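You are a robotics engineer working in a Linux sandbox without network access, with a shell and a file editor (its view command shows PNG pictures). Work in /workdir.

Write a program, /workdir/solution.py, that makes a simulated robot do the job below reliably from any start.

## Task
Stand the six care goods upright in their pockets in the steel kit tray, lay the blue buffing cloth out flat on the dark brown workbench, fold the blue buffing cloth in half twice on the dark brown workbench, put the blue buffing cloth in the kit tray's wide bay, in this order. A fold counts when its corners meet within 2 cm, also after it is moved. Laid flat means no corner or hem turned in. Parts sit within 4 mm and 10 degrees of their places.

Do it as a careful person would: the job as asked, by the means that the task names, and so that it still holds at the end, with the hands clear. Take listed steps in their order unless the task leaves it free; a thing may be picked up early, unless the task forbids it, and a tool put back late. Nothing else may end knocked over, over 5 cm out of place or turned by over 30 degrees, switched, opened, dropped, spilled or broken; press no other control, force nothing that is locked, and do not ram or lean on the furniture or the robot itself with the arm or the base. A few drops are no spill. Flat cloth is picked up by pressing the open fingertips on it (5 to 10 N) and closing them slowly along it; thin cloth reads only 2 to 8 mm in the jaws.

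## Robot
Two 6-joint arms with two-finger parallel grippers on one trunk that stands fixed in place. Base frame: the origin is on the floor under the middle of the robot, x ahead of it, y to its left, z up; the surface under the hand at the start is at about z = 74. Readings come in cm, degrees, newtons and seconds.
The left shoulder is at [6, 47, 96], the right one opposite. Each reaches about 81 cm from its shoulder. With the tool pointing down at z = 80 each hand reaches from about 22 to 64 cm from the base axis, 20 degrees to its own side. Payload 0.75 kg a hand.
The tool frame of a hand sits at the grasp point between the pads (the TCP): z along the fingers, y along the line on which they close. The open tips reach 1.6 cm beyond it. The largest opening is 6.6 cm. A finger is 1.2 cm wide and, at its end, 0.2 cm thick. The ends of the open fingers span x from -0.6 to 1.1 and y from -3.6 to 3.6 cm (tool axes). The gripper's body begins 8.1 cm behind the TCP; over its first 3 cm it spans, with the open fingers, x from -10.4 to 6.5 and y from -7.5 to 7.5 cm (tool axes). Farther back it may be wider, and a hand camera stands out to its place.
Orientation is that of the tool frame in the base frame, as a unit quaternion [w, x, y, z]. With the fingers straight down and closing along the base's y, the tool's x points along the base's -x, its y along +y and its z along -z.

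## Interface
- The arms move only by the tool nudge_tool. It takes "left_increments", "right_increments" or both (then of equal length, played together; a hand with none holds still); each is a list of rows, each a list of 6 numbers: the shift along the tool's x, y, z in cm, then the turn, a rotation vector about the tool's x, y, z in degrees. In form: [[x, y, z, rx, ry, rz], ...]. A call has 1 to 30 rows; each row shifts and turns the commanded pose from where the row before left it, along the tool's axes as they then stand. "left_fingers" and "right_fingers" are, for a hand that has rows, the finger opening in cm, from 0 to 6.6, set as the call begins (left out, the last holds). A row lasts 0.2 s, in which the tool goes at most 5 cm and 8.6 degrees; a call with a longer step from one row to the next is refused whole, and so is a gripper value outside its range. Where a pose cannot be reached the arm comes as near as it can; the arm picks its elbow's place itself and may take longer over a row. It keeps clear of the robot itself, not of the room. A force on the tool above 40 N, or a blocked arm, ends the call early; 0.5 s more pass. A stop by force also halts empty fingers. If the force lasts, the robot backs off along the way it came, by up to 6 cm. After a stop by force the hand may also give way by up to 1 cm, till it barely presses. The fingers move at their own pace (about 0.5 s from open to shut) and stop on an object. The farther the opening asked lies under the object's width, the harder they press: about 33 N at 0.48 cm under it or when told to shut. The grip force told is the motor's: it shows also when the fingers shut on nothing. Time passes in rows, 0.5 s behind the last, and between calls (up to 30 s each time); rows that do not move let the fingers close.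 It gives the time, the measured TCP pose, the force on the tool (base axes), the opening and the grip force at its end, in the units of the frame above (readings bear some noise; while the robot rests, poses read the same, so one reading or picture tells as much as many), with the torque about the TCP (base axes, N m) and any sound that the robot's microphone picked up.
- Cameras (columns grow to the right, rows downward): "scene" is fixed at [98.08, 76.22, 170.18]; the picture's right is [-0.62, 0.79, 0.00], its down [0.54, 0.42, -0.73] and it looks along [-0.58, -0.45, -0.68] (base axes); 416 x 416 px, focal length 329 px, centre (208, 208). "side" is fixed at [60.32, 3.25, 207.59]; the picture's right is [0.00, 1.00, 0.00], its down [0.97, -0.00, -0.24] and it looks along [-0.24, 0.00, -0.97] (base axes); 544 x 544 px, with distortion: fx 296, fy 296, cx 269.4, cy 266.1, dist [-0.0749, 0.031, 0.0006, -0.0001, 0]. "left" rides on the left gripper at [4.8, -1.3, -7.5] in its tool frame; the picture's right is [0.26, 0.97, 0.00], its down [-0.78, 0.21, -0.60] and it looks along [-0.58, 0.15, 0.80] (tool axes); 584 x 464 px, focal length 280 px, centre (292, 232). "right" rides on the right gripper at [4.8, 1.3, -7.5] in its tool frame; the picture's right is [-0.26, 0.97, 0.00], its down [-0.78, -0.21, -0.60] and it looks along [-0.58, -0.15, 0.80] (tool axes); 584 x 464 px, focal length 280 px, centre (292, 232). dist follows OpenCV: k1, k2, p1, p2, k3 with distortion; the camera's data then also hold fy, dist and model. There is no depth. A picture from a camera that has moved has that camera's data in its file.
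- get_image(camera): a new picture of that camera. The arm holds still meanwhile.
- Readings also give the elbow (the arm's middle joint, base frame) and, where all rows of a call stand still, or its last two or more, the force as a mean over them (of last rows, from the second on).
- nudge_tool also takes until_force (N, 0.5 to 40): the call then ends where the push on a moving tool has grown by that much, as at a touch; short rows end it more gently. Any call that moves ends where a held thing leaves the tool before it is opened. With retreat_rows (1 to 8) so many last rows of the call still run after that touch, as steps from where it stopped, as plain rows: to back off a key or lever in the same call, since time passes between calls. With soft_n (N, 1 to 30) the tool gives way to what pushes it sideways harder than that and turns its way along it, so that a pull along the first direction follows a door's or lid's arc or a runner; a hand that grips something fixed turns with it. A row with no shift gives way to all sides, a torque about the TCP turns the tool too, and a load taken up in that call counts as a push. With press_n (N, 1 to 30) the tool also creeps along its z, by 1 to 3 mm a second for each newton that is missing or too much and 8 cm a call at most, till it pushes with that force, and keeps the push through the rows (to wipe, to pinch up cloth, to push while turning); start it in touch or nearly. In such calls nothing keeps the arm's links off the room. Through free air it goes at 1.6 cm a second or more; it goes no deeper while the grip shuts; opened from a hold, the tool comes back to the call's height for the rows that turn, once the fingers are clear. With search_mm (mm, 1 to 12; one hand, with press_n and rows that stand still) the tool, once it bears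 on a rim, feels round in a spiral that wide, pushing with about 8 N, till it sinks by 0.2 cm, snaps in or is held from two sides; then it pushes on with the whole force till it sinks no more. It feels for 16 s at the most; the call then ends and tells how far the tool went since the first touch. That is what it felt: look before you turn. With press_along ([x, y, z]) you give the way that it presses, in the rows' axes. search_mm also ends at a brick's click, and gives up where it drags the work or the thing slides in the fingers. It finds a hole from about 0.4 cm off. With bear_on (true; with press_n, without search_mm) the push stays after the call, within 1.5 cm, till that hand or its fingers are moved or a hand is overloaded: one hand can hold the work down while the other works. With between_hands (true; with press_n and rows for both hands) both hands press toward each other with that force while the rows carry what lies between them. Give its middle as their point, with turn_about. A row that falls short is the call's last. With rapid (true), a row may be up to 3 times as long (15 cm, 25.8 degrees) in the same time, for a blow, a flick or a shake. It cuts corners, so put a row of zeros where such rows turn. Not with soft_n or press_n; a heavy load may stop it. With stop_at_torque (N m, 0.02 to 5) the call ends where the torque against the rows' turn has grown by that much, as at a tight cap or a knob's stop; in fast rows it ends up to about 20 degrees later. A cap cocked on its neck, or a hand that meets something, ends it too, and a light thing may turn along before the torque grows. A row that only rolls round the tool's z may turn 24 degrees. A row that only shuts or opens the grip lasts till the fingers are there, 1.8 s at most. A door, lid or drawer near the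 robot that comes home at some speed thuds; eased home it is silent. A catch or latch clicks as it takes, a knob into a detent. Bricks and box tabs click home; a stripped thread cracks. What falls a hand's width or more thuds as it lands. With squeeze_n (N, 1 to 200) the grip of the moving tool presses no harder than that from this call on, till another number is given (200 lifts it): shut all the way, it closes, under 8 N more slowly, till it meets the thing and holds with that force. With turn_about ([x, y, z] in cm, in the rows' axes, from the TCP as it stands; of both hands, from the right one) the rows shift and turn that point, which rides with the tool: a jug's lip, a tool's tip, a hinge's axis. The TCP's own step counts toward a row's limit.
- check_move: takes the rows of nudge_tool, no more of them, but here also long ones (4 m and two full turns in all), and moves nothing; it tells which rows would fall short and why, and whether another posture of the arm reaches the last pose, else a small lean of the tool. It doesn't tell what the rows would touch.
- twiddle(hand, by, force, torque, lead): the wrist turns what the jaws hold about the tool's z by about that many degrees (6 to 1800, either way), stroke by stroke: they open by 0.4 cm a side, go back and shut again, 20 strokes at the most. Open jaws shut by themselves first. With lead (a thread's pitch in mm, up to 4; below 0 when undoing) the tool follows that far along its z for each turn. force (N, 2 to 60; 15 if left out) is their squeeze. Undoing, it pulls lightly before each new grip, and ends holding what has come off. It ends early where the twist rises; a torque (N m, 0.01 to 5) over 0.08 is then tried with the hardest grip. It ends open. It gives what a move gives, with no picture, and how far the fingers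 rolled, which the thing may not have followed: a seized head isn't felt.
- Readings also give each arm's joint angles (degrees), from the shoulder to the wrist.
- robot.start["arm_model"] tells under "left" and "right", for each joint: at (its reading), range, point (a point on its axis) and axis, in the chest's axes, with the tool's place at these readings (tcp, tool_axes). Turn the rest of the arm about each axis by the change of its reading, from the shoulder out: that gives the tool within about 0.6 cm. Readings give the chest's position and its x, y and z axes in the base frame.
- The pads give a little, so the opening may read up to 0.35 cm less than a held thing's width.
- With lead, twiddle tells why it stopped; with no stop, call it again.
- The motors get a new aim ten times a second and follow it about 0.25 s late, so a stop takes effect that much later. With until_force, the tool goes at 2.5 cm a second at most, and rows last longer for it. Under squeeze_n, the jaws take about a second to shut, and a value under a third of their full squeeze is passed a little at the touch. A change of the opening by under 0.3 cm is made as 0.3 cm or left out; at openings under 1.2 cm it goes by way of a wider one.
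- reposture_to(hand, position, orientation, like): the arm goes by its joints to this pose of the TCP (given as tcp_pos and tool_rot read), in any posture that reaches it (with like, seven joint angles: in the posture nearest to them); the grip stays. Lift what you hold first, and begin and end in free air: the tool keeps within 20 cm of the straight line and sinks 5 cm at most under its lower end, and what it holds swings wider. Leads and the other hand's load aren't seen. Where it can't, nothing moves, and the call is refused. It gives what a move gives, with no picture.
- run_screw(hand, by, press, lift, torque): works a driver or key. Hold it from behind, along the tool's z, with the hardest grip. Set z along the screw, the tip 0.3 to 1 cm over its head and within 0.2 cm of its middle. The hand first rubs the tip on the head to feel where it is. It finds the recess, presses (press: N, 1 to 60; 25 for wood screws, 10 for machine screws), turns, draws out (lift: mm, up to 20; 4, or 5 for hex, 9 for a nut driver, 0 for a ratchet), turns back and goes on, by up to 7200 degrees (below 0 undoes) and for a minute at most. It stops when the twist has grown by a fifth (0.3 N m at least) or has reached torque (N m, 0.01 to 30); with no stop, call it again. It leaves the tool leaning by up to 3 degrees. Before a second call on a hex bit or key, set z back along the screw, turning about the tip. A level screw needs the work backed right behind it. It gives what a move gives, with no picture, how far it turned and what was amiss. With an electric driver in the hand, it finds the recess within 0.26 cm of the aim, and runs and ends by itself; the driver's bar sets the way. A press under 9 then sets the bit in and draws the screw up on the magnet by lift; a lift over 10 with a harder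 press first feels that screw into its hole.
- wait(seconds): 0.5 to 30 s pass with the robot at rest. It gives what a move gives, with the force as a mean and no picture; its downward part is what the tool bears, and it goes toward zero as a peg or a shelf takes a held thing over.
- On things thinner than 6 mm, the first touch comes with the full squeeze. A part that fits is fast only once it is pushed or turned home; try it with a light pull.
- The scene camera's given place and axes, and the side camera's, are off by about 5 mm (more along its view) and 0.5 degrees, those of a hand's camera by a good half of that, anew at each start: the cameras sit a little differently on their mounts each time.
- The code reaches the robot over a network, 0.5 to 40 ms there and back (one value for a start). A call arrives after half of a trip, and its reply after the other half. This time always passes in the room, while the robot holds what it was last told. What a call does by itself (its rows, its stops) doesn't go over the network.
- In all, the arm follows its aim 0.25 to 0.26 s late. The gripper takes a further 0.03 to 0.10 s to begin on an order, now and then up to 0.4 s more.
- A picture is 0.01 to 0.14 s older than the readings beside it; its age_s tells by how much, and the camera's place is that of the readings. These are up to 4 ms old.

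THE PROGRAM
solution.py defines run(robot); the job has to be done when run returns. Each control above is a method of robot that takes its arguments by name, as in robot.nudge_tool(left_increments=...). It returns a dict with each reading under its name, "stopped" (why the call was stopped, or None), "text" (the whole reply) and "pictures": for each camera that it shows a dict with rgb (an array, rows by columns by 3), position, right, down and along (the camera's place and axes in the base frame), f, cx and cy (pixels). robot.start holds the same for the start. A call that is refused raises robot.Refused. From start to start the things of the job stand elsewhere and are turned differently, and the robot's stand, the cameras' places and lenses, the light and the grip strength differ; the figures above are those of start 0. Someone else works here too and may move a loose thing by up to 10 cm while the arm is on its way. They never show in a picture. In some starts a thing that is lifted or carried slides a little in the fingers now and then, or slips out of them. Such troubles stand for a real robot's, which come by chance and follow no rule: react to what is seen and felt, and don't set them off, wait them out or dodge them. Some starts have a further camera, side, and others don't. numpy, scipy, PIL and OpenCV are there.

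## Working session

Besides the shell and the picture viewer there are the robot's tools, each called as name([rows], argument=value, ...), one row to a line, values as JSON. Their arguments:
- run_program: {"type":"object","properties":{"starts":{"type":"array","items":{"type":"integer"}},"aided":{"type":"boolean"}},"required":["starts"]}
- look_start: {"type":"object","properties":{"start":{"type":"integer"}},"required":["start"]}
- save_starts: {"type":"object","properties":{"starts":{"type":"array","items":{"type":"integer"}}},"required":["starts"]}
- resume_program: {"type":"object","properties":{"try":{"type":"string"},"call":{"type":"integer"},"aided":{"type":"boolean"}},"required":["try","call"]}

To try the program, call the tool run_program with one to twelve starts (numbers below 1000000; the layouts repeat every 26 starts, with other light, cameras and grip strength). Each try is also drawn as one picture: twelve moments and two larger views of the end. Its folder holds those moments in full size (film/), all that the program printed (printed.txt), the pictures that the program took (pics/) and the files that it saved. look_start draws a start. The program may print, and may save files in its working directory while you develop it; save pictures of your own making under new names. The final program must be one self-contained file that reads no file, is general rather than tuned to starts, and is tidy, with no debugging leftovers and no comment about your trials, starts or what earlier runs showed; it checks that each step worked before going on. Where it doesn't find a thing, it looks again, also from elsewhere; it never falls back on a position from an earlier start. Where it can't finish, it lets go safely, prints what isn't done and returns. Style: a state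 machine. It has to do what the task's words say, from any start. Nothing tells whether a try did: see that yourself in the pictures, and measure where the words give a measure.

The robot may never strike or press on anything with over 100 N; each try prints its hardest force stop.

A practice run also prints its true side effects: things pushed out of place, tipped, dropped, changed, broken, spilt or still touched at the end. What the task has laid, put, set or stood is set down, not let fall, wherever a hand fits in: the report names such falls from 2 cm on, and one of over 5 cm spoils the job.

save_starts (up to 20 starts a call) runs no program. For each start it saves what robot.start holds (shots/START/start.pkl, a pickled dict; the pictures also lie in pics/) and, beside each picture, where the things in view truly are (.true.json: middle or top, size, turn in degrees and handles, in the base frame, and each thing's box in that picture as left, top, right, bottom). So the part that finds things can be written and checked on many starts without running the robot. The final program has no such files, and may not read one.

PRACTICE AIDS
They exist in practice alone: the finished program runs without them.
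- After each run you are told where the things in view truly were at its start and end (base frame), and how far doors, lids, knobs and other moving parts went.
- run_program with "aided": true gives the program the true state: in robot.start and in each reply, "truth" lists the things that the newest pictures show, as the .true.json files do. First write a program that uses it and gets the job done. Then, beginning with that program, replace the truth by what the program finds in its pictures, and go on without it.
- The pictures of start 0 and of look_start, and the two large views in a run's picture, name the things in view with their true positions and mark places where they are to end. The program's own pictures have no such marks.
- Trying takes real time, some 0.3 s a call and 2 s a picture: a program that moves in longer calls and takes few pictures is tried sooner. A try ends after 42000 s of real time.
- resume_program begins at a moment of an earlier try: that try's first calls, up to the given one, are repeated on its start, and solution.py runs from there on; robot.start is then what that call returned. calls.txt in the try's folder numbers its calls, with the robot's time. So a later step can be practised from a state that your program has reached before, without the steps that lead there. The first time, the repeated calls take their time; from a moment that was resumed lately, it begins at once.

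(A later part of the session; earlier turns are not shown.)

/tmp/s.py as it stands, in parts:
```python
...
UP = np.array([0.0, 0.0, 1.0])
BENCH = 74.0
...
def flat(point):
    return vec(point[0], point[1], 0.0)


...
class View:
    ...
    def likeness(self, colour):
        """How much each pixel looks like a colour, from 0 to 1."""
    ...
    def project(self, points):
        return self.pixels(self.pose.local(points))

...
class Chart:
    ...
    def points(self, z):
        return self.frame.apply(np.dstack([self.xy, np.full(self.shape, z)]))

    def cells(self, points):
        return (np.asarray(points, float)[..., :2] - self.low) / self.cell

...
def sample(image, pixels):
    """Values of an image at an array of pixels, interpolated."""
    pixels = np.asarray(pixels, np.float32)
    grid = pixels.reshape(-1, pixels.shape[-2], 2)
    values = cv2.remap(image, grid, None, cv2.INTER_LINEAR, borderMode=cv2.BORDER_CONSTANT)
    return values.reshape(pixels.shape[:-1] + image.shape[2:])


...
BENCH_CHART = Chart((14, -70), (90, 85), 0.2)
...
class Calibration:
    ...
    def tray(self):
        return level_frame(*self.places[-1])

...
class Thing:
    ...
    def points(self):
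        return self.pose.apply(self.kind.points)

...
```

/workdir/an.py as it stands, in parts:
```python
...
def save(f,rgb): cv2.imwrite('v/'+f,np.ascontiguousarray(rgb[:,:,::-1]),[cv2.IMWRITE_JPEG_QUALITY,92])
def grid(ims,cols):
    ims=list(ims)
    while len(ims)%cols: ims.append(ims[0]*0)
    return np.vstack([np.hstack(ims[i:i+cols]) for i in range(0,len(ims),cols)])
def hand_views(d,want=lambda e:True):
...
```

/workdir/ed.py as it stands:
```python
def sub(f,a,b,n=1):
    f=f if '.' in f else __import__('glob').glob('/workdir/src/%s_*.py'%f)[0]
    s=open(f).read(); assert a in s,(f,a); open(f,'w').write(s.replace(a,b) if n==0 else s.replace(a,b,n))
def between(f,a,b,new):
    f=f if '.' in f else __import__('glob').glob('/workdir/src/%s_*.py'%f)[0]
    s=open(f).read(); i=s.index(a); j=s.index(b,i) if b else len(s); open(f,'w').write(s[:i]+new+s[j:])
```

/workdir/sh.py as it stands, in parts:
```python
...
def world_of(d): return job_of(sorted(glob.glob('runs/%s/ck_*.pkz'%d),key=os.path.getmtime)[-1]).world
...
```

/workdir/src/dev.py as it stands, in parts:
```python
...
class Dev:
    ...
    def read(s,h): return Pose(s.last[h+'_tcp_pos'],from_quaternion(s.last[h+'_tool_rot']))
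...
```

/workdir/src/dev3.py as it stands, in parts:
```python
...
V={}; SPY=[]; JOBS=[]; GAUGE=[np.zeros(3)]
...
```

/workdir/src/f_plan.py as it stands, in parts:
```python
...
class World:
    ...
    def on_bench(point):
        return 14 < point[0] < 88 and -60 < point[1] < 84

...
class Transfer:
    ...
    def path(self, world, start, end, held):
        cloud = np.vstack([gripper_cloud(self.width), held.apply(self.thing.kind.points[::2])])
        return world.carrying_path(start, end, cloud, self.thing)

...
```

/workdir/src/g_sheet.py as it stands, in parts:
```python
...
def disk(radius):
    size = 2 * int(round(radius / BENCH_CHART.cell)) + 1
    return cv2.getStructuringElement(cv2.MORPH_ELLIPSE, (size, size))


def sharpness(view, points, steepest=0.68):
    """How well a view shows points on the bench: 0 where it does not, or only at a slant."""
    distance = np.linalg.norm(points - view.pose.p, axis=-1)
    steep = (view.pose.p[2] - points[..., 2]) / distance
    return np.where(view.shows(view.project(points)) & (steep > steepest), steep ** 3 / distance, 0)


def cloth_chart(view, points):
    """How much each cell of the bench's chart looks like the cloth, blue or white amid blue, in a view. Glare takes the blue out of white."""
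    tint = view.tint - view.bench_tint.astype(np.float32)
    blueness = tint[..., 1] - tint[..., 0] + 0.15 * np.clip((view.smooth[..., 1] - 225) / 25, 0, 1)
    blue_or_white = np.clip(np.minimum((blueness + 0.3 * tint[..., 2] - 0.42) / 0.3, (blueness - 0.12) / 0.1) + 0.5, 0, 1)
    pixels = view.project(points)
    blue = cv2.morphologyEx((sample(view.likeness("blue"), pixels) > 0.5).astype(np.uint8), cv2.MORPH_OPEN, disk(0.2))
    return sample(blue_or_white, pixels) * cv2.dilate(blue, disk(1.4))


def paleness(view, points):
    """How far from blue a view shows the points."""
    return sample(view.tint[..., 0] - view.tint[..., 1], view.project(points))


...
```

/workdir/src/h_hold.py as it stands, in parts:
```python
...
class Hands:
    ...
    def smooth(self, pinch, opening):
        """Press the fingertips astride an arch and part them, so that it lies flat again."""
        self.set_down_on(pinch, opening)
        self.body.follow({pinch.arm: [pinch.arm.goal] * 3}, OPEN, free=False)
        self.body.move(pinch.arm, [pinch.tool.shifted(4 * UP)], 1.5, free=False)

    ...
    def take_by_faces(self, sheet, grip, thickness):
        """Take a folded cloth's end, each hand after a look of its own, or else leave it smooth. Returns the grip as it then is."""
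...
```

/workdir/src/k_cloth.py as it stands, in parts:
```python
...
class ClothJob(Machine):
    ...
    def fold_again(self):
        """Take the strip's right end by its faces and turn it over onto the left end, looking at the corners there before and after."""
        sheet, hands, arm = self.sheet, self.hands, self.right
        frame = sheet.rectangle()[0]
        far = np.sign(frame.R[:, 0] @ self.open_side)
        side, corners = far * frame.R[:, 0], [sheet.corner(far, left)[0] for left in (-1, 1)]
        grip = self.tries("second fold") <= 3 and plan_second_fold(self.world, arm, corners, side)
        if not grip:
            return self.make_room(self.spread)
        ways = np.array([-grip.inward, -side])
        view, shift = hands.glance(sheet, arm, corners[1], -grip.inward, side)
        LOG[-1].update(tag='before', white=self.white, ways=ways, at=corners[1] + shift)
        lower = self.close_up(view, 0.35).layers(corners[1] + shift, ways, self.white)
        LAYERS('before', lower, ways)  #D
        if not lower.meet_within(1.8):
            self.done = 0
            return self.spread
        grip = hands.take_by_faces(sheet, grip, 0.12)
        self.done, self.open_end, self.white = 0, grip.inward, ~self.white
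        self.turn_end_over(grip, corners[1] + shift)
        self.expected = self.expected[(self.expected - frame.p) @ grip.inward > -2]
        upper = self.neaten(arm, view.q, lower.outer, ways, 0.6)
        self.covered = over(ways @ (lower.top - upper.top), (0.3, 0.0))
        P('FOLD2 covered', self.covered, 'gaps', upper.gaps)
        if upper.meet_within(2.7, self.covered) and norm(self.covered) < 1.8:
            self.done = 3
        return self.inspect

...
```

```bash
cd /workdir && cat src/i_lay.py
```

```text
# ---------------------------------------------------------------- where and how to lay the cloth

def slant(arm, points, ahead=None):
    """Roughly the sine of the lean with which a hand reaches points on the bench, leaning outward or along `ahead`."""
    reach = points[..., :2] - arm.shoulder[:2]
    distance = np.linalg.norm(reach, axis=-1)
    along = distance if ahead is None else np.abs((reach * ahead[..., :2]).sum(-1))
    spare = 55.0 ** 2 - distance ** 2 + along ** 2
    return np.maximum(along - np.sqrt(np.abs(spare)) * np.sign(spare), 0) / 21.6


class Berths:
    """The places and headings at which a shape might be laid on the bench, each with its cost.

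    In a berth's frame y runs along the shape, to the left, and the hands lay it along x, moving the `way` given by a sign."""

    def __init__(self, world, depth, length, hang, yaw=0.0):
        grid = np.meshgrid(np.arange(28, 62, 1.5), np.arange(-40, 36, 1.5), yaw + np.arange(-36, 37, 6.0), (1, -1), (7.5, 4.0))
        self.x, self.y, self.yaw, self.way, self.drag = (values.ravel() for values in grid)
        self.world, self.depth, self.hang = world, depth, hang
        self.ahead = np.column_stack([np.cos(np.radians(self.yaw)), np.sin(np.radians(self.yaw))])
        self.left = self.ahead[:, ::-1] * (-1, 1)
        self.end = self.way * (depth / 2 - 1.6)
        self.start = self.end - self.way * (hang + self.drag)
        self.cost = ((self.yaw - yaw) / 40) ** 2 + (7.5 - self.drag) / 3
        across = np.linspace(-length / 2, length / 2, 9)
        room = np.min([on_chart(world.room, self.at(x, y)) for x in np.linspace(-depth / 2, depth / 2, 5) for y in across], 0)
        self.cost += 0.4 * over(4.0, room) ** 2 + 1e3 * (room < 0.8)
        self.keep_clear([self.start - 2 * self.way], across, 2.0)
        for place in world.cramped:
            self.cost += 2 * np.exp(-(np.hypot(self.x - place[0], self.y - place[1]) / 4) ** 2)

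    def at(self, x, y):
        return np.column_stack([self.x, self.y]) + self.ahead * np.reshape(x, (-1, 1)) + self.left * np.reshape(y, (-1, 1))

    def keep_clear(self, xs, ys, margin):
        """Charge for points that come near to what stands on the bench."""
        gap = np.min([on_chart(self.world.to_any, self.at(x, y)) for x in xs for y in ys], 0)
        self.cost += 0.5 * over(margin + 1.5, gap) ** 2 + 1e3 * (gap < margin - 1.5)

    def mind_bin(self, x, y):
        """Charge for a hand at a point whose body may come near to the bin."""
        self.cost += 0.25 * over(12.5, on_chart(self.world.to_bin, self.at(x, y))) ** 2

    def reach(self, arm, x, y, weight, ahead=None):
        """The cost of a hand's coming to a point."""
        points = self.at(x, y)
        sine = slant(arm, points, ahead)
        near = over(25.5, points[:, 0]) + over(26, np.linalg.norm(points - arm.shoulder[:2], axis=1))
        return weight * sine ** 2 + 100 * over(sine, 0.72) + near * min(weight, 4) / 4

    def carried_by(self, arms, span, weight):
        for arm in arms:
            y = arm.sign * span / 2
            self.cost += self.reach(arm, self.start, y, 1.0) + self.reach(arm, self.end, y, weight)
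            self.mind_bin(self.end, y)

    def best(self, cost=0.0, count=14):
        """The cheapest berths that differ from each other."""
        cost = self.cost + cost
        for _ in range(count):
            i = cost.argmin()
            if cost[i] > 200:
                return
            frame = Pose(vec(self.x[i], self.y[i], BENCH), about_z(self.yaw[i]))
            yield Lay(frame, self.way[i], self.start[i], self.end[i], self.hang, cost[i])
            near = np.hypot(self.x - self.x[i], self.y - self.y[i]) + np.abs(self.yaw - self.yaw[i]) / 4 < 2.9
            cost = np.where(near & (self.way == self.way[i]), np.inf, cost)


class Lay(collections.namedtuple("Lay", "frame way start end hang cost")):
    """The hanging cloth is lowered along a slope, so that its lower edge lands first and trails."""

    SHARES = (0.1, 0.25, 0.5, 0.75, 0.9, 1.0)

    def station(self, carry, x, height, span):
        spin = wrap(heading(self.frame.R[:, 1] if len(carry.arms) > 1 else self.way * self.frame.R[:, 0]) - heading(carry.line))
        return vec(*self.frame.apply((x, 0, height)), spin, span)

    def lifting(self, carry, span):
        start = self.station(carry, self.start, self.hang + 3.5, span)
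        between = carry.station + (start - carry.station) * vec(0.25, 0.25, 0.7, 0.25, 0.0)
        return [carry.station + vec(0, 0, 4, 0, 0), between, start]

    def lowering(self, carry, span):
        return [self.station(carry, self.start + share * (self.end - self.start), 1.2 + (self.hang - 1.2) * (1 - share ** 1.3), span)
                for share in self.SHARES]

    def ironing(self, carry, span):
        """For each hand, the pinch with which it lands, sweeping its corner out, and the one at which its parted fingers end."""
        strokes, ahead = [], self.way * self.frame.R[:, 0]
        station = self.lowering(carry, span)[-2]
        for held, tip in zip(carry.pinches, carry.tips(station)):
            outward, onward = (unit(tip - station[:3]), 2.3 * ahead) if len(carry.arms) > 1 else (ahead, 0)
            for roll in (0, 7, 14):
                landed = Pinch(held.world, held.arm, tip - SWEEP * outward + onward, held.yaw + station[3], roll=roll)
                parted = landed.shifted(SWEEP * outward + landed.sideways(outward) * SPREAD / 2 + 2.2 * ahead)
                if landed.joints is not None and parted.joints is not None:
                    break
            strokes.append((landed, parted))
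        return strokes


def pinches_near(world, sheet, arm, place, hem):
    """The best few pinches near a place on the outline that have both fingertips on the cloth, with their costs.

    Fingers that close along the `hem` leave the least of it to turn over, and along the weave they hold best."""
    centres = place + box_points(*[np.arange(-8, 8, 0.25)] * 2, (0,))
    distances, found = np.linalg.norm(centres - place, axis=1), {90: [], -90: []}
    for askew in np.arange(-90, 90, 22.5):
        closing = about_z(askew) @ hem
        inside = np.min([on_chart(sheet.depth, centres + side * closing) for side in (-SPREAD / 2 - 0.7, 0, SPREAD / 2 + 0.7)], 0)
        far = distances + 100 * (inside < 1.1)
        awkward = far.min() / 2 + abs(askew) / 60 + 2.2 * sheet.across_weave(place, closing)
        for facing in found:
            pinch = Pinch(world, arm, centres[far.argmin()], heading(closing) + facing)
            found[facing].append((pinch.cost + awkward, pinch))
    cost = lambda entry: entry[0]
    return sorted([entry for own in found.values() for entry in sorted(own, key=cost)[:2] if cost(entry) < 50], key=cost)


def pinch_pairs(options, count=8):
    """The best pairs of pinches, from two lists with costs, at which the arms keep clear of each other."""
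    pairs = sorted(itertools.product(*options), key=lambda pair: pair[0][0] + pair[1][0])
    apart = lambda a, b: min(arms_apart({a.arm: first, b.arm: second}) for first, second in
                             ((a.joints, b.joints), (a.lookout_joints, b.joints), (a.joints, b.lookout_joints)))
    return itertools.islice(((a, b) for (_, a), (_, b) in pairs if apart(a, b) > 2.5), count)


def continuous(pinches):
    """Whether a hand can slide from each of the pinches on to the next."""
    return all(pinch.joints is not None for pinch in pinches) and np.abs(np.diff([pinch.joints for pinch in pinches], axis=0)).max() < 8


def folding_pinches(world, arm, middle, frame):
    """The pinches, with their costs, that a hand can make at the middle of the flat cloth's short hem."""
    for inset in (2.0, 2.8, 1.4):
        pinches = [Pinch(world, arm, middle - inset * arm.sign * frame.R[:, 1], heading(frame.R[:, 0]) + facing, 25.0) for facing in (-90, 90)]
        if any(np.isfinite(pinch.cost) for pinch in pinches):
            break
    return [(pinch.cost, pinch) for pinch in pinches if np.isfinite(pinch.cost)]


def long_hems(sheet, shunned):
    """Pairs of the outline's tips that may end a long hem that lies on top, with how doubtful each is, the likeliest first."""
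    found = []
    for a, b in itertools.combinations(sheet.tips(), 2):
        flaws = [tip.flaw + min(min(angle_between(leg, unit(other.place - tip.place)) for leg in tip.legs) / 30, 1)
                 for tip, other in ((a, b), (b, a))]
        shortfall = LENGTH - norm(a.place - b.place)
        doubt = 0.6 * sum(flaws) + min(flaws) + max((shortfall / 4.5) ** 2, -shortfall) + 6 * (1 - sheet.alignment(a.place, b.place))
        repeated = shunned is not None and norm((a.place + b.place) / 2 - shunned) < 8
        found.append((doubt + 3 * repeated, a.place, b.place))
    return sorted(found, key=lambda entry: entry[0])


def far_ends(sheet):
    """The two points of the outline that are the farthest apart."""
    distances = spatial.distance.cdist(sheet.outline, sheet.outline)
    return [sheet.outline[i] for i in np.unravel_index(distances.argmax(), distances.shape)]


Spreading = collections.namedtuple("Spreading", "ends carry lay least most turned")


def plan_spreading(world, arms, sheet, ends, is_hem, turn_over=False):
    """How to take the cloth at two ends, stretch it and lay it down again, or None.

    Held by a diagonal, its other two corners then show. Held by a long hem it lies flat, if it keeps the same face up;
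    if it is turned over, the held hem stays folded back."""
    berths = Berths(world, WIDTH, LENGTH, 26.0) if is_hem else Berths(world, 23.5, 47.0, 22.0)
    berths.carried_by(arms, 31.5 if is_hem else 39.0, 3.0)
    if is_hem:
        berths.cost += sum(berths.reach(arm, 0, arm.sign * 17.4, 6.0, berths.left) for arm in arms)
        berths.mind_bin(0, -17.4)
    else:
        berths.cost += np.min([berths.reach(arm, -berths.way * 9.5, arm.sign * 5, 4.0) for arm in arms], 0)
    foldable = lambda lay: not is_hem or all(folding_pinches(world, arm, lay.frame.apply((0, arm.sign * y, 0)), lay.frame)
                                             for arm in arms for y in (LENGTH / 2 - 1, LENGTH / 2 + 1))
    for ends in sorted((ends, ends[::-1]), key=lambda pair: sum(norm(end - arm.shoulder) ** 2 for end, arm in zip(pair, arms))):
        hem = unit(ends[0] - ends[1])
        leading = np.sign((ends[0] - sheet.outline.mean(0)) @ np.cross(hem, UP)) * (-1 if turn_over else 1)
        for pinches in pinch_pairs([pinches_near(world, sheet, arm, end, hem) for arm, end in zip(arms, ends)]):
            carry = Carry(pinches)
            least, most = (carry.station[4] - 5.0, LENGTH - 5.5) if is_hem else (max(carry.station[4] - 5.0, 24.0), 43.0)
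            lays = berths.best(1e3 * (berths.way != leading), 40) if is_hem else berths.best(7.0 * (berths.way < 0), 16)
            for lay in itertools.islice(filter(foldable, lays), 12):
                if all(pinch.joints is not None for stroke in lay.ironing(carry, most - 3) for pinch in stroke if is_hem) \
                        and all(carry.passable(world, lay.lifting(carry, least) + lay.lowering(carry, span)) for span in (least, most)):
                    return Spreading(ends, carry, lay, least, most, turn_over)
    return None


class Drawing:
    """Plans how one hand draws the cloth out long across the bench."""

    def __init__(self, world, arms):
        self.world, self.arms = world, arms
        self.berths = berths = Berths(world, 40.0, 22.0, 35.0, 90.0)
        berths.cost += sum(berths.reach(arm, 19 * arm.sign, 0, 4.0) for arm in arms)
        berths.mind_bin(-19, 0)

    def lay_for(self, carry):
        berths, arm = self.berths, carry.arms[0]
        cost = berths.reach(arm, berths.start, 0, 1.0) + berths.reach(arm, berths.end, 0, 6.0, berths.left)
        spin = wrap(berths.yaw + 90 * (berths.way - 1) - heading(carry.line))
        return next((lay for lay in berths.best(cost + np.abs(spin) / 120, 8)
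                     if carry.passable(self.world, high_lifting(carry, lay) + lay.lowering(carry, 0))), None)

    def hold_for(self, sheet, places):
        """The first of the places near which a hand can take the cloth, and the carry that does; or None."""
        for place in places:
            near = sheet.outline[np.linalg.norm(sheet.outline - place, axis=1) < 10]
            inward = unit((near - place).sum(0) + sheet.outline.mean(0) - place + vec(0.01, 0, 0))
            for arm in sorted(self.arms, key=lambda arm: norm(place - arm.shoulder)):
                for _, pinch in pinches_near(self.world, sheet, arm, place, inward)[:3]:
                    carry = Carry([pinch], pinch.point + 20 * inward)
                    if self.lay_for(carry):
                        return place, carry
        return None


def high_lifting(carry, lay):
    """Stations that lift the cloth straight up before they take it anywhere."""
    start = lay.station(carry, lay.start, lay.hang + 3, 0)
    return [vec(*carry.station[:2], BENCH + lay.hang + 8, 0, 0), start + vec(0, 0, 5, 0, 0), start]


def face_grips(world, arms, corner, inward, side, sizes, askews):
    """The face grips at a corner that the first of the arms has reach and room for, each with its joints when it is in."""
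    arm = arms[0]
    for askew, stroker, facing in itertools.product(askews, arms, (90 * arm.sign, -90 * arm.sign)):
        grip = FaceGrip(world, arm, stroker, corner, inward, side, *sizes, facing, askew)
        joints = grip.joints_when_in()
        if joints is not None:
            yield grip, joints


def folding_over(grip, corner):
    """The poses that roll a strip's gripped end over and draw it onto the corner at the other end, and those that leave it.

    The hand stays so low that the cloth to either side of it stands up instead of flopping over."""
    along = unit(corner - grip.corner)
    side = unit(grip.side - along * (grip.side @ along))
    half = norm(corner - grip.corner) / 2
    crease, run = corner - grip.inset * side - half * along, half - grip.depth + V.get("over", -0.1)
    stations = ((-0.9, 3.6, 38), (-0.76, 5.2, 5), (-0.46, 5.5, -25), (0, 5.0, -22), (0.44, 4.7, -22), (0.82, 3.7, -22), (0.97, 2.6, -27), (1, 1.2, -40))
    beyond = crease + (run + 3.3) * along
    return ([grip.pose(crease + share * run * along + height * UP, roll) for share, height, roll in stations],
            [grip.pose(beyond + 2.8 * UP, -28), grip.pose(beyond + 10 * UP, -10)])


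def plan_second_fold(world, arm, corners, side):
    """The grip with which the right hand folds a strip from one open corner onto the other, or None."""
    for grip, joints in face_grips(world, [arm], corners[0], unit(corners[1] - corners[0]), side, (V.get('inset2', 7.6), V.get('depth2', 1.55), V.get('gather2', 3.3)), (0, 10, -10)):
        if passage(world, joints, [[pose] for pose in itertools.chain([grip.shut()], *folding_over(grip, corners[1]))]):
            return grip
    return None


def plan_first_fold(world, arms, sheet):
    """How to take the flat cloth by the middles of its short hems and lay it down as a strip, or None.

    A corner with one white hem curls most readily. The half that has it on the right goes beneath, so that it ends on top, in view."""
    left, right = arms
    frame = sheet.rectangle()[0]
    middles = [(sheet.corner(1, arm.sign)[0] + sheet.corner(-1, arm.sign)[0]) / 2 for arm in arms]
    options = [folding_pinches(world, arm, middle, frame) for arm, middle in zip(arms, middles)]
    berths = Berths(world, WIDTH / 2, LENGTH, 14.5)
    berths.carried_by(arms, LENGTH - 4, 6.0)
    end, hem = LENGTH / 2, -berths.way * WIDTH / 4
    wrist = lambda arm, x, y: np.linalg.norm(berths.at(x, y) - arm.shoulder[:2], axis=1)
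    berths.cost += 0.15 * over(wrist(right, 0, end + 8.5), 55.5) ** 2 + 0.15 * over(wrist(right, 0, -end - 17), 53) ** 2
    berths.cost += 0.05 * over(wrist(left, hem * 0.3, end + 13), 52) ** 2 + berths.reach(left, hem * 0.3, end - 1.4, 3.0, berths.left)
    berths.cost += 3 * (berths.drag < 7)
    way = V.get('way') or np.sign(sheet.middle_line(0) * sheet.middle_line(1))
    for sign, offset in ((1, 0.3 * hem), (-1, 0 * hem)):
        berths.keep_clear([offset + x for x in (-6.5, 2, 10.4)], (sign * (end + 10), sign * (end + 15.5)), 1.5)
    for way, plan_on, pinches in itertools.product((way, -way), (plan_stowing_cloth, plan_dragging), pinch_pairs(options, 2)):
        carry = Carry(pinches)
        for lay in berths.best(1e3 * (berths.way != way), 20):
            side = -lay.way * lay.frame.R[:, 0]
            corners = [lay.frame.apply((0, y, 0)) + side * WIDTH / 4 for y in (-end, end)]
            span = carry.station[4]
            if carry.passable(world, lay.lifting(carry, span) + lay.lowering(carry, span)) \
                    and plan_second_fold(world, right, corners, side) \
                    and plan_on(world, arms, corners[1], -lay.frame.R[:, 1], side):
                return middles, carry, lay
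    return None


Stowing = collections.namedtuple("Stowing", "spin carrying laying leaving")


def stowing(grip, way, roll):
    """The poses that carry the folded cloth to the tray's bay, lay it in and leave it.

    The far end lands first and trails. At the last the hand swerves, so that the loose corners trail too and cannot tuck under."""
    tray = grip.world.tray
    spin = wrap(heading(way * tray.R[:, 1]) - heading(grip.inward))
    inward, side = about_z(spin) @ grip.inward, about_z(spin) @ grip.side
    hem = tray.apply((BAY, 0, FLOOR)) - 8.7 * inward + (7.3 - grip.inset) * side
    at = lambda behind, aside, height, lean=roll: grip.pose(hem + (grip.depth + behind) * inward + aside * side + height * UP, lean, spin)
    stations = ((21, -3.6, 21), (19, -3.0, 18.7), (15, -1.6, 15.5), (11, -0.2, 12), (6.5, 1.4, 8.3), (3, 2.1, 5), (1.2, 1.5, 3.2), (0.3, 0.6, 2), (0, 0, 1.3))
    high = grip.hem + 30 * UP + 8 * grip.way
    across = flat(at(*stations[0]).apply(FINGERTIP) - high)
    carrying = [grip.pose(grip.hem + 6 * UP + 4 * grip.way, 45), grip.pose(grip.hem + 15 * UP + 7 * grip.way, 35)]
    carrying += [grip.pose(high + share * across, 35, share * spin) for share in np.linspace(0, 1, 7)]
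    return Stowing(spin, carrying, [at(*station) for station in stations], [at(-1.5, 0, 3), at(-2.6, 0, 5.5, 0.8 * roll), at(-2.6, 0, 12, 0.3 * roll)])


def plan_stowing_cloth(world, arms, corner, inward, side, inset=5.5):
    """The left hand's grip on the folded cloth and how it takes it to the bay, or None."""
    for grip, joints in face_grips(world, arms, corner, inward, side, (inset, 2.25, 2.6), (0, 12)):
        for roll, way in itertools.product((35, 27, 19), sorted((1, -1), key=lambda way: -way * world.tray.R[:, 1] @ inward)):
            plan = stowing(grip, way, roll)
            if passage(world, joints, [[pose] for pose in [grip.shut()] + plan.carrying + plan.laying + plan.leaving], 0.1, 1.4):
                P('  way', way, 'roll', roll)
                return grip, plan
    return None


def plan_dragging(world, arms, corner, inward, side):
    """How a hand, bearing on the folded cloth's middle, slides it to where it can be taken: the pinches on the way, or None."""
    arm_of = lambda along, across: along * QUARTER[1] / 2 * inward + across * QUARTER[0] / 2 * side
    middle, (left, right) = corner + arm_of(1, -1), arms
    berths = Berths(world, *QUARTER, 0.0)
    turns = wrap(berths.yaw - 90 - heading(inward))
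    wrist = np.linalg.norm(berths.at(0, QUARTER[1] / 2 + 14) - left.shoulder[:2], axis=1)
    berths.keep_clear((-9, 0, 9), QUARTER[1] / 2 + vec(10, 15.5), 2.0)
    cost = 0.1 * over(wrist, 50) ** 2 + 0.1 * over(30, wrist) ** 2 + berths.reach(right, 0, -3, 6.0) + 1e3 * (berths.way < 0)
    for lay in berths.best(cost + np.hypot(berths.x - middle[0], berths.y - middle[1]) / 10 + np.abs(turns) / 60, 20):
        shift, spin = lay.frame.p - middle, wrap(heading(-lay.frame.R[:, 1]) - heading(inward))
        shares = np.linspace(0, 1, int(max(norm(shift), abs(spin) / 6)) + 3)
        swept = [middle + share * shift + about_z(share * spin) @ arm_of(*signs) for share in shares for signs in itertools.product((-1, 0, 1), repeat=2)]
        room = on_chart(world.room, np.array(swept))
        if room.min() >= min(room[:9].min(), 1.0) - 0.4 \
                and plan_stowing_cloth(world, arms, lay.frame.p + about_z(spin) @ (corner - middle), about_z(spin) @ inward, about_z(spin) @ side):
            for arm, yaw in itertools.product((right, left), heading(inward) + vec(0, 180, 90, -90)):
                pinches = [Pinch(world, arm, middle + share * shift, yaw + share * spin) for share in shares]
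                if continuous(pinches) and np.isfinite(pinches[0].cost):
                    return pinches
    return None
```

```bash
cd /workdir && cat src/dev3.py && cat be.py && cat lg.sh && cat ed.py
```

```text
import pickle, time
LOG=[]; OUT=open('out.txt','w'); T0=time.time(); WHY=collections.Counter()
np.set_printoptions(linewidth=200,suppress=True,precision=2,legacy='1.25')
class Spy:
    def __init__(s,r): s.r=r; s.start=r.start; s.Refused=r.Refused; s.clock=r.start.get('clock',0); s.truth=r.start.get('truth'); s.n=0; s.last=r.start; s.aided='truth' in r.start; SPY.append(s)
    def __getattr__(s,name):
        def call(**k):
            try: r=getattr(s.r,name)(**k)
            except s.Refused as e: P('REFUSED',name,str(e)[:200]); s.n+=1; raise
            s.n+=1; s.clock=r.get('clock',s.clock); s.truth=r.get('truth',s.truth); s.aided|='truth' in r
            if 'clock' in r: s.last=r
            extra={k:v for k,v in r.items() if k not in ('text','pictures','truth','stopped','clock','chest position','chest axes') and not k.startswith(('left_','right_')) and 'joints allow' not in k and 'stops so far' not in k}
            if extra and name!='get_image': P('EXTRA',name,str(extra)[:400])
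            if r.get('stopped'): P('STOPPED',name,r['stopped'])
            return r
        return call
V={}; SPY=[]; JOBS=[]; GAUGE=[np.zeros(3)]
def P(*a): print('[%d %.0fs]'%(SPY[0].n,SPY[0].clock),*a,file=OUT,flush=True)
def true(name): return [t for t in (SPY[0].truth or []) if name in t['name']]
def CLOTH(tag,grip=None,look=True):
    if not SPY[0].aided: return
    cams=JOBS[0].body.fixed_cameras
    if tag.startswith(('arch','shut')) and not OPT.get('deep'): return P(' ',tag)
    if grip is not None and look: JOBS[0].body.look(grip.arm); LOG[-1]['tag']=tag
    if tag in('decide','FINAL') or grip is not None: cams=[None]+cams
    TRUTH.clear()
    for cam in cams:
        if cam: SPY[0].get_image(camera=cam)
        if true('blue'): break
    else: return P('TRUE',tag,'not seen')
    t=true('blue')[0]; tr=true('steel kit tray')
    if tr: GAUGE[0]=flat(JOBS[0].world.tray.p-tr[0]['centre'])
    c=np.array(t['own_corners'])+GAUGE[0]; d=np.sort(spatial.distance.pdist(c)); h=np.sort(spatial.distance.pdist(c[:,:2]))
    TRUTH[:]=[d,t]
    if tag in('down','FINAL','hang'):
        l=JOBS[0].world.tray.local(c); P('TRUE',tag,'x',(l[:,0]-BAY).round(1),'y',l[:,1].round(1),'z',(c[:,2]-FLOOR).round(1),'top',t['top_z'],'max %.1f'%d[-1])
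    elif grip is None: P('TRUE',tag,'open',t['lies_open'],'top',t['top_z'],(c-BENCH*UP).round(1).tolist(),'gaps',d.round(1),'level %.1f'%h[-1])
    else: P('TRUE',tag,'in',((c-grip.hem)@grip.inward).round(1),'side',((c-grip.hem)@grip.side).round(1),'z',(c[:,2]-BENCH).round(1),'top',t['top_z'],'max %.1f'%d[-1])
def LAYERS(tag,l,ways):
    txt='LAYERS %-6s est %s %.1f %s'%(tag,l.gaps.round(1),norm(l.gaps),'FLAP'*int(l.flap))
    if true('blue'):
        c=np.array(true('blue')[0]['own_corners'])+GAUGE[0]; k=np.argsort(np.linalg.norm(c-l.outer,axis=1))[:2] if tag=='before' else range(4); k=sorted(k); c=c[k]; e=(c-l.outer)@ways.T
        txt+=' | true %s end %s side %s z %s max %.1f'%(list(k),e[:,0].round(1),e[:,1].round(1),(c[:,2]-BENCH).round(1),spatial.distance.pdist(c).max())
    P(txt)
VIEWS=[]; TRUTH=[]; OPT=eval('dict(%s)'%open('/workdir/opts.txt').read())
def EXTRA(job,point,tag='bay',ds=(26,30,34),clear=87):
    a=job.left; qs=list(itertools.islice(a.viewpoints(point,ds,clear),24)); got=qs[:1]
    while qs and len(got)<3: got.append(max(qs,key=lambda q:min(norm(a.camera_at(q)[0].p-a.camera_at(g)[0].p) for g in got)))
    for q in got: job.body.travel(a,q,fingers=OPEN); job.body.look(a); LOG[-1]['tag']=tag
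_decide=ClothJob.decide
def decide(s):
    r=_decide(s); P('VERDICT',r.__name__)
    if OPT.get('spots') and s.done>1:
        f,size=s.sheet.rectangle()
        if s.done==2:
            for a in s.arms:
                q=next(a.viewpoints(f.apply((0,a.sign*13,0.5)),(24,28,32),81),None); s.body.park(s.body.other(a))
                if q is not None: s.body.travel(a,q,fingers=OPEN); s.body.look(a); LOG[-1]['tag']='strip'
        else: s.body.park(s.right); EXTRA(s,f.p+UP,'quarter',(22,26,30),82)
    if TRUTH and OPT.get('gate'):
        d,t=TRUTH
        if r.__name__=='fold_again' and d[1]>2.3: P('GATE strip'); s.done=0; r=s.spread
        if r.__name__=='stow' and d[-1]>3.2: P('GATE quarter'); s.done=0; r=s.pull
    return None if OPT.get('once') and r.__name__ in('spread','pull','turn_over') and any(k[0]=='first fold' for k in s.attempts) else r
ClothJob.decide=decide
_add=Sheet.add
def add(s,v):
    if not s.sharpness.any(): VIEWS.clear()
    VIEWS.append(v); _add(s,v)
Sheet.add=add
def SHOW(job):
    sheet=job.sheet; im=np.zeros(BENCH_CHART.shape+(3,),np.uint8); best=np.zeros(BENCH_CHART.shape)
    for v in VIEWS:
        s=sharpness(v,CLOTH_POINTS); b=s>best; im[b]=sample(v.rgb,v.project(CLOTH_POINTS))[b]; best[b]=s[b]
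    im=(255*(im/255.)**0.7).astype(np.uint8)
    for t in sheet.tips(): cv2.circle(im,tuple(np.round(BENCH_CHART.cells(t.place)).astype(int).tolist()),4,(255,0,0),1)
    im=cv2.getRectSubPix(im,(260,300),tuple(map(float,BENCH_CHART.cells(sheet.outline.mean(0))))).transpose(1,0,2)[::-1,::-1]
    cv2.imwrite('sheet_%04d.jpg'%SPY[0].n,np.ascontiguousarray(im[:,:,::-1])); P('  views',len(VIEWS))
_look=Body.look
def look(self,arm):
    v=_look(self,arm); v.n=SPY[0].n
    LOG.append(dict(n=SPY[0].n,side=arm.side,q=arm.q.copy(),pose=(v.pose.p,v.pose.R),mount=(arm.mount.p,arm.mount.R),opening=arm.opening,truth=SPY[0].truth,errors=arm.errors.copy(),tint=v.bench_tint))
    return v
Body.look=look
def dump(**k): pickle.dump(dict(log=LOG,start={a:b for a,b in SPY[0].start.items() if a!='pictures'},**k),open('log.pkl','wb'))
def bare_view(v):
    for k in ('smooth','shade','tint','tint_bounds','rgb'): v.__dict__.pop(k,None)
    v.likenesses={}; return v
class Saver(pickle.Pickler):
    def persistent_id(s,o):
        if isinstance(o,type) and globals().get(o.__name__) is o and o.__module__==Pose.__module__: return ('cls',o.__name__)
        if isinstance(o,Spy): return ('robot',)
        if isinstance(o,Kind): return ('kind',o.name)
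        if isinstance(o,np.ndarray) and o.shape[:2]==(464,584) and o.dtype==np.float32: return ('none',)
class Loader(pickle.Unpickler):
    def persistent_load(s,p): return None if p[0]=='none' else globals()[p[1]] if p[0]=='cls' else SPY[0] if p[0]=='robot' else KINDS[p[1]]
def mark(r): return [r['clock']]+list(r['left_tcp_pos'])+list(r['right_tcp_pos'])
def keep(job,state):
    import gzip
    with gzip.open('ck_%d.pkz'%SPY[0].n,'wb',1) as f:
        pickle.dump(dict(n=SPY[0].n,mark=mark(SPY[0].last),state=state),f); Saver(f).dump(job)
    P('KEPT',state)
def opener(f):
    import gzip
    return gzip.open(f,'rb') if f.endswith('z') else open(f,'rb')
def revive():
    import glob
    m=np.array(mark(SPY[0].start)); best=[]
    for f in glob.glob('/workdir/runs/*/ck_*.pk?'):
        h=pickle.load(opener(f)); d=np.abs(np.array(h['mark'])-m); best.append((d[0]*0.05+d[1:].sum(),f))
    d,f=min(best,key=lambda b:(round(b[0],2),[-ord(c) for c in b[1]]))
    with opener(f) as fh: h=pickle.load(fh); job=Loader(fh).load()
    (job.world.__dict__).setdefault('cramped',[]); job.__dict__.setdefault('holds',[]); hasattr(job,'hands') and (job.hands.__dict__.setdefault('calibration',job.job.calibration), job.hands.__dict__.setdefault('blanks',{}), job.hands.__dict__.setdefault('pinches',{}), job.__dict__.setdefault('missed',False), job.__dict__.setdefault('swept',{}), job.sheet and job.sheet.__dict__.setdefault('height',0.2)); SPY[0].n=h['n']; P('REVIVED',f,'%.2f'%d,h['state']); job.body.note(SPY[0].start)
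    if d>1.0:
        for arm in job.body.arms: job.body.synchronise(arm)
    return job,h['state']
KEEP={'check_bay','chart_bench','fold_once','fold_again','stow','spread','groom','pull'}
def drive(job,state):
    while state:
        if state.__name__ in KEEP: keep(job,state.__name__)
        if state.__name__ in('spread','pull','turn_over') and time.time()-T0>OPT.get('real',1e9): return P('TIME')
        if state.__name__=='choose' and (not OPT.get('goods',1) or OPT.get('goods')=='auto' and job.world.tray.p[1]>39): return
        if state.__name__ in OPT.get('stop',()): return
        WHY.clear(); t=time.time()
        try: state=state()
        except Exception as trouble:
            import traceback; P('TROUBLE',state.__name__,trouble if isinstance(trouble,Trouble) else 'Error '+traceback.format_exc()); state=job.recover(state)
        if WHY: P('  why',dict(WHY))
Machine.run=drive
def variant():
    L=open('/workdir/variants.txt').read().strip().split('\n'); open('/workdir/variants.txt','w').write('\n'.join(L[1:]+L[:1])); P('VARIANT',L[0]); return eval('dict(%s)'%L[0])
def main(robot):
    if robot.start['clock']<1:
        job=Job(robot); JOBS.append(job); job.run(job.wake); state='finish'
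    else:
        job,state=revive(); JOBS.append(job); V.update(variant())
        for k in V:
            if k.isupper() and len(k)>1: setattr(FaceGrip,k,V[k])
    if isinstance(job,Job):
        job=ClothJob(job); state='chart_bench'
    job.run(getattr(job,V.get('state',state))); g=job.job; OPT.get('once') or (g.run(g.survey), g.run(g.withdraw)); P('END',job.done,g.undone(),dict(job.attempts))
def run(robot):
    robot=Spy(robot)
    try: main(robot)
    except Exception:
        import traceback; P(traceback.format_exc()); print('EXC')
    P('real',time.time()-T0)
    dump()
exec(open('sh.py').read())
ims=[]
for r in sys.argv[1:]:
  for d in sorted(glob.glob('runs/%s*'%r)):
    d=d[5:]; L,vs=hand_views(d,lambda e:e.get('tag')=='bay' or e.get('tag')=='after' and e['side']=='left')
    if not vs: continue
    w=world_of(d); tr=[t for e in L['log'] for t in e['truth'] or [] if t['name']=='steel kit tray'][-1]; g=flat(w.tray.p-tr['centre'])
    for v in vs:
        t=[t for t in v.e['truth'] if 'blue' in t['name']][0]; C=np.array(t['own_corners'])+g; p=on_bench(C.mean(0))
        if sharpness(v,p)<0.025: continue
        m=flat(np.array(t['centre'])+g-p); ways=np.array([w.tray.R[:,i]*np.sign(w.tray.R[:,i]@m) for i in(1,0)])
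        pts=p+UP+np.stack(np.meshgrid(np.linspace(-5,9,280),np.linspace(-5,9,280),indexing='ij'),-1)@ways
        im=sample(v.rgb,v.project(pts)).astype(np.uint8).copy(); px=lambda x:tuple((((x-p)@ways.T+5)[::-1]*20).astype(int).tolist())
        for c in C: cv2.circle(im,px(c),2,(255,0,0),-1)
        cv2.putText(im,'%s@%d'%(d.replace('_start','.'),v.n),(2,12),0,0.42,(255,0,0)); ims.append(im)
        if os.environ.get('PR'):
            q=p+UP+np.arange(-2.4,6,0.4)[:,None]*ways[1]+3*ways[0]; print(d,v.n,' '.join('%d/%d/%d'%tuple(x) for x in sample(v.rgb,v.project(q[None]))[0]))
save('a.jpg',grid(ims,5))
for r in "$@"; do echo "== $r"; grep -h "ahead\|LAYERS\|TRUE decide\|centre\|rest\|shut\|TROUBLE\|covered\|NEAT\|BAY\|real\|opening\|no pat\|STOPPED\|VARIANT\|FINAL\|short\|  in \|TRUE arch" runs/${r}_*/out.txt | sed 's/ [0-9]*s\]/]/; s/\[\[.*\]\]//' | cut -c1-170; done
def sub(f,a,b,n=1):
    f=f if '.' in f else __import__('glob').glob('/workdir/src/%s_*.py'%f)[0]
    s=open(f).read(); assert a in s,(f,a); open(f,'w').write(s.replace(a,b) if n==0 else s.replace(a,b,n))
def between(f,a,b,new):
    f=f if '.' in f else __import__('glob').glob('/workdir/src/%s_*.py'%f)[0]
    s=open(f).read(); i=s.index(a); j=s.index(b,i) if b else len(s); open(f,'w').write(s[:i]+new+s[j:])
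```

```bash
cd /workdir && sed -n 1,110p src/b_cam.py
```

```text
# ---------------------------------------------------------------- pictures

# Ranges of log(red / green), log(blue / green) and log brightness, each relative to the bench.
COLOURS = {"bench": ((-0.09, 0.09), (-0.09, 0.08), (-0.7, 0.55)),
           "red": ((0.55, 9), (-0.4, 0.3), (-9, 9)),
           "yellow": ((0.0, 0.45), (-9, -0.6), (-9, 9)),
           "green": ((-9, -0.27), (-0.8, -0.12), (-9, 9)),
           "pink": ((0.18, 0.55), (0.06, 0.4), (-9, 9)),
           "orange": ((0.31, 0.62), (-0.7, -0.22), (-9, 9)),
           "wood": ((0.08, 0.34), (-0.62, -0.22), (-9, 9)),
           "cream": ((-0.11, 0.1), (-0.32, -0.07), (0.3, 9)),
           "white": ((-0.18, 0.1), (-0.07, 0.16), (0.15, 9)),
           "blue": ((-9, -0.15), (0.14, 9), (-9, 9))}


class View:
    """A picture with its camera's pose (x right, y down, z along) and lens."""

    def __init__(self, picture):
        self.rgb = np.ascontiguousarray(picture["rgb"][:, :, :3], np.uint8)
        axes = np.column_stack([picture["right"], picture["down"], picture["along"]])
        self.pose = Pose(picture["position"], Rotation.from_matrix(axes).as_matrix())
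        self.focal = vec(picture["f"], picture.get("fy", picture["f"]))
        self.centre = vec(picture["cx"], picture["cy"]) - 0.5
        self.dist = np.array(picture["dist"], float) if "dist" in picture else None
        self.size = vec(self.rgb.shape[1], self.rgb.shape[0])
        self.hidden = np.zeros(self.rgb.shape[:2], np.uint8)
        self.smooth = cv2.GaussianBlur(self.rgb.astype(np.float32), (0, 0), 0.7) + 8
        self.shade = np.log(self.smooth.mean(2))
        red, green, blue = cv2.split(np.log(self.smooth))
        self.tint = np.dstack([red - green, blue - green, self.shade])
        clipped = 0.3 * np.clip((self.smooth - 245) / 12, 0, 1) * (self.smooth.min(2, keepdims=True) < 220)
        self.tint_bounds = [self.tint - np.dstack([clipped[..., 1], clipped[..., 1], 0 * self.shade]),
                            self.tint + np.dstack([clipped[..., 0], clipped[..., 2], 0 * self.shade])]
        self.bench_tint = vec(0.06, -0.02, 4.15)
        self.likenesses = {}
        self.blockers = []

    def likeness(self, colour):
        """How much each pixel looks like a colour, from 0 to 1."""
        if colour not in self.likenesses:
            low, high = (np.array(COLOURS[colour]).T + self.bench_tint).astype(np.float32)
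            least, most = self.tint_bounds
            inside = np.minimum(most - low, high - least) / np.float32((0.08, 0.08, 0.3))
            self.likenesses[colour] = np.clip(inside.min(2) + 0.5, 0, 1)
        return self.likenesses[colour]

    def measure_bench(self):
        """The bench's tint in this picture, or None if little of it shows."""
        pixels = self.project(Chart((30, -25), (58, 25), 1.0).points(BENCH))
        tints = sample(self.tint, pixels)[self.shows(pixels)]
        tints = tints[(np.abs(tints - vec(0.06, -0.02, 4.15)) < (0.17, 0.17, 0.7)).all(1)]
        return np.median(tints, axis=0) if len(tints) > 200 else None

    def pixels(self, local):
        """Pixels of points given in the camera's frame."""
        flat = local[..., :2] / np.maximum(local[..., 2:], 0.2)
        if self.dist is not None:
            k1, k2, p1, p2, k3 = self.dist
            flat = np.clip(flat, -1.5, 1.5)
            x, y = flat[..., 0], flat[..., 1]
            r2 = x * x + y * y
            gain = 1 + r2 * (k1 + r2 * (k2 + r2 * k3))
            flat = np.stack([x * gain + 2 * p1 * x * y + p2 * (r2 + 2 * x * x),
                             y * gain + 2 * p2 * x * y + p1 * (r2 + 2 * y * y)], -1)
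        return np.clip(flat * self.focal + self.centre, -2e4, 2e4)

    def project(self, points):
        return self.pixels(self.pose.local(points))

    def rays(self, pixels):
        flat = (np.asarray(pixels, float).reshape(-1, 2) - self.centre) / self.focal
        if self.dist is not None:
            flat = cv2.undistortPoints(flat[:, None], np.eye(3), self.dist)[:, 0]
        return np.column_stack([flat, np.ones(len(flat))]) @ self.pose.R.T

    def on_level(self, pixels, z):
        """Where the pixels' rays meet the level plane at height z."""
        rays = self.rays(pixels)
        return self.pose.p + rays * ((z - self.pose.p[2]) / np.minimum(rays[:, 2], -1e-3))[:, None]

    def frames(self, pixels, margin=2):
        return ((pixels >= margin) & (pixels <= self.size - 1 - margin)).all(-1)

    def shows(self, pixels, margin=2):
        """Which pixels lie in the picture and behind nothing that is known to be in the way."""
        index = np.clip(np.round(pixels), 0, self.size - 1).astype(int)
        return self.frames(pixels, margin) & (self.hidden[index[..., 1], index[..., 0]] == 0)

    def outline(self, points, grow=0):
        """Mask of the convex hull of the points."""
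        mask = np.zeros(self.rgb.shape[:2], np.uint8)
        local = self.pose.local(points)
        if (local[:, 2] > 0.2).any():
            hull = cv2.convexHull(np.round(self.pixels(local)).astype(np.int32))
            cv2.fillConvexPoly(mask, hull, 1)
            if grow:
                cv2.polylines(mask, [hull], True, 1, 2 * grow)
        return mask

    def hide(self, points, grow=3):
        """Note a convex body that stands in the way."""
        self.hidden = self.hidden | self.outline(points, grow)
        self.blockers = self.blockers + [spatial.ConvexHull(points).equations]

    def covered(self, points):
        """Which points lie behind one of the bodies that are known to be in the way."""
        covered = np.zeros(len(points), bool)
```

```bash
cd /workdir && cat sh.py | head -40; time python3 be.py 17 18 192_ 2>&1 | tail -3
```

```text
exec(open('an.py').read())
import re,gzip
def P(*a): pass
WHY=collections.Counter()
class Loader(pickle.Unpickler):
    def persistent_load(s,p): return None if p[0] in('none','robot') else globals()[p[1]] if p[0]=='cls' else KINDS[p[1]]
def job_of(f):
    with (gzip.open(f) if f.endswith('z') else open(f,'rb')) as fh: pickle.load(fh); return Loader(fh).load()
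def world_of(d): return job_of(sorted(glob.glob('runs/%s/ck_*.pkz'%d),key=os.path.getmtime)[-1]).world
def sheets(d,want=lambda n,true:True):
    world=world_of(d); true=None; ns=[e['n'] for e in pickle.load(open(f'runs/{d}/log.pkl','rb'))['log']]
    for l in open('runs/%s/out.txt'%d,errors='ignore'):
        m=re.match(r'\[(\d+) .*TRUE decide open (\S+) top (\S+) (\[\[.*\]\])',l)
        if m: true=(float(m[2]),float(m[3]),np.array(eval(m[4]))+BENCH*UP)
        m=re.match(r'\[(\d+) .* views (\d+)',l)
        if m and want(int(m[1]),true):
            s=Sheet(world); s.n=int(m[1]); s.true=true; s.run=d; own=[n for n in ns if n<=s.n][-int(m[2]):]; s.views=hand_views(d,lambda e:e['n'] in own)[1]
            for v in s.views: s.add(v)
            yield s
def mosaic(sheet,r=27,k=1.3,lines=(),text=''):
    im=np.zeros(BENCH_CHART.shape+(3,),np.uint8); best=np.zeros(BENCH_CHART.shape)
    for v in sheet.views:
        s=sharpness(v,CLOTH_POINTS); b=s>best; im[b]=sample(v.rgb,v.project(CLOTH_POINTS))[b]; best[b]=s[b]
    im=(255*(im/255.)**0.7).astype(np.uint8); px=lambda p:tuple(np.round(BENCH_CHART.cells(p)).astype(int).tolist())
    for t in sheet.tips(): cv2.circle(im,px(t.place),4,(255,0,0),1)
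    if sheet.true:
        for c in sheet.true[2]: cv2.circle(im,px(c),1,(255,255,0),2)
    for i,(a,b) in enumerate(lines): cv2.line(im,px(a),px(b),((0,255,0),(255,0,255))[i>0],1)
    im=cv2.getRectSubPix(im,(int(r*8),int(r*10)),tuple(map(float,BENCH_CHART.cells(sheet.rectangle()[0].p)))).transpose(1,0,2)[::-1,::-1]
    im=cv2.resize(np.ascontiguousarray(im),None,fx=k,fy=k); cv2.putText(im,'%s/%d %s'%(sheet.run.replace('_start','.'),sheet.n,text),(2,12),0,0.42,(255,255,0)); return im
real	0m1.518s
user	0m1.476s
sys	0m0.150s
```

View /workdir/v/a.jpg

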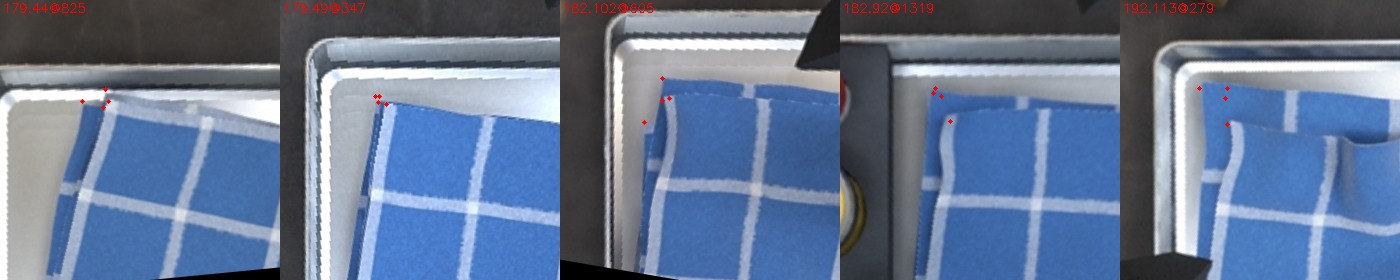

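```bash
cd /workdir && grep -n "def surface" -A8 src/f_plan.py; grep -n "def level_at" -A8 src/f_plan.py; cat > t.py <<'E'
from ed import *
sub('i',"(V.get('inset2', 7.6), V.get('depth2', 1.55), V.get('gather2', 3.3))","(V.get('inset2', 8.4), V.get('depth2', 1.55), V.get('gather2', 3.3))")
sub('k',"hands.take_by_faces(sheet, grip, 0.12)","hands.take_by_faces(sheet, grip, 0.175)")
between('g','def cloth_chart','def paleness','''def cloth_chart(view, points, on_steel=False):
    """How much each cell of the bench's chart looks like the cloth, blue or white amid blue, in a view.

    Glare takes the blue out of its white; but that cannot be allowed for on steel, which is as bright and only less blue."""
    tint = view.tint - view.bench_tint.astype(np.float32)
    blueness = tint[..., 1] - tint[..., 0] + (-0.13 if on_steel else 0.15 * np.clip((view.smooth[..., 1] - 225) / 25, 0, 1))
    blue_or_white = np.clip(np.minimum((blueness + 0.3 * tint[..., 2] - 0.42) / 0.3, (blueness - 0.12) / 0.1) + 0.5, 0, 1)
    pixels = view.project(points)
    blue = cv2.morphologyEx((sample(view.likeness("blue"), pixels) > 0.5).astype(np.uint8), cv2.MORPH_OPEN, disk(0.2))
    return sample(blue_or_white, pixels) * cv2.dilate(blue, disk(1.4))


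''')
E
python3 t.py; cat > be2.py <<'E'
exec(open('sh.py').read())
ims=[];ims2=[]
for r in sys.argv[1:]:
  for d in sorted(glob.glob('runs/%s*'%r)):
    d=d[5:]
    if not os.path.exists('runs/%s/log.pkl'%d) or not glob.glob('runs/%s/ck_*.pkz'%d): continue
    L,vs=hand_views(d,lambda e:e.get('tag')=='bay' or e.get('tag')=='after' and e['side']=='left')
    if not vs: continue
    w=world_of(d); tr=[t for e in L['log'] for t in e['truth'] or [] if t['name']=='steel kit tray'][-1]; g=flat(w.tray.p-tr['centre'])
    for v in vs:
        t=[t for t in v.e['truth'] if 'blue' in t['name']][0]; C=np.array(t['own_corners'])+g; p=on_bench(C.mean(0))
        if sharpness(v,p)<0.025: continue
        m=flat(np.array(t['centre'])+g-p); ways=np.array([w.tray.R[:,i]*np.sign(w.tray.R[:,i]@m) for i in(1,0)])
        pts=p+UP+np.stack(np.meshgrid(np.linspace(-5,9,200),np.linspace(-5,9,200),indexing='ij'),-1)@ways
        im=sample(v.rgb,v.project(pts)).astype(np.uint8).copy()
        a,b=[sample(cloth_chart(v,BENCH_CHART.points(BENCH+1),s).astype(np.float32),BENCH_CHART.cells(pts)) for s in (False,True)]
        ims.append(np.vstack([im,(np.dstack([a,b,b])*255).astype(np.uint8)]))
save('a.jpg',grid(ims,7))
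E
python3 be2.py 16 17 18 192_
```

```text
87:    def surface(self):
88-        """Where the bench is, going by its bare parts."""
89-        seen = cv2.morphologyEx(self.bare.astype(np.uint8), cv2.MORPH_OPEN, np.ones((15, 15), np.uint8))
90-        return cv2.fillConvexPoly(np.zeros_like(seen), cv2.convexHull(cv2.findNonZero(seen)), 1) > 0
91-
92-    def tray_touched(self, by=1.0):
93-        self.tray_doubt = self.tray_doubt + np.diag((by * vec(0.3, 0.3, 1.0)) ** 2)
94-
95-    def move_tray(self, tray):
136:    def level_at(self, point):
137-        """The height of the surface under a point."""
138-        x, y, _ = self.tray.local(point)
139-        return BENCH if abs(x) > TRAY_HALF[0] or abs(y) > TRAY_HALF[1] else FOAM if x < STRIP_EDGE else FLOOR
140-
141-    def pocket_pose(self, number, yaw=0.0):
142-        return Pose(np.append(POCKETS[number][1], FLOOR), about_z(yaw))
143-
144-    def in_pocket(self, number, checked=False):
```

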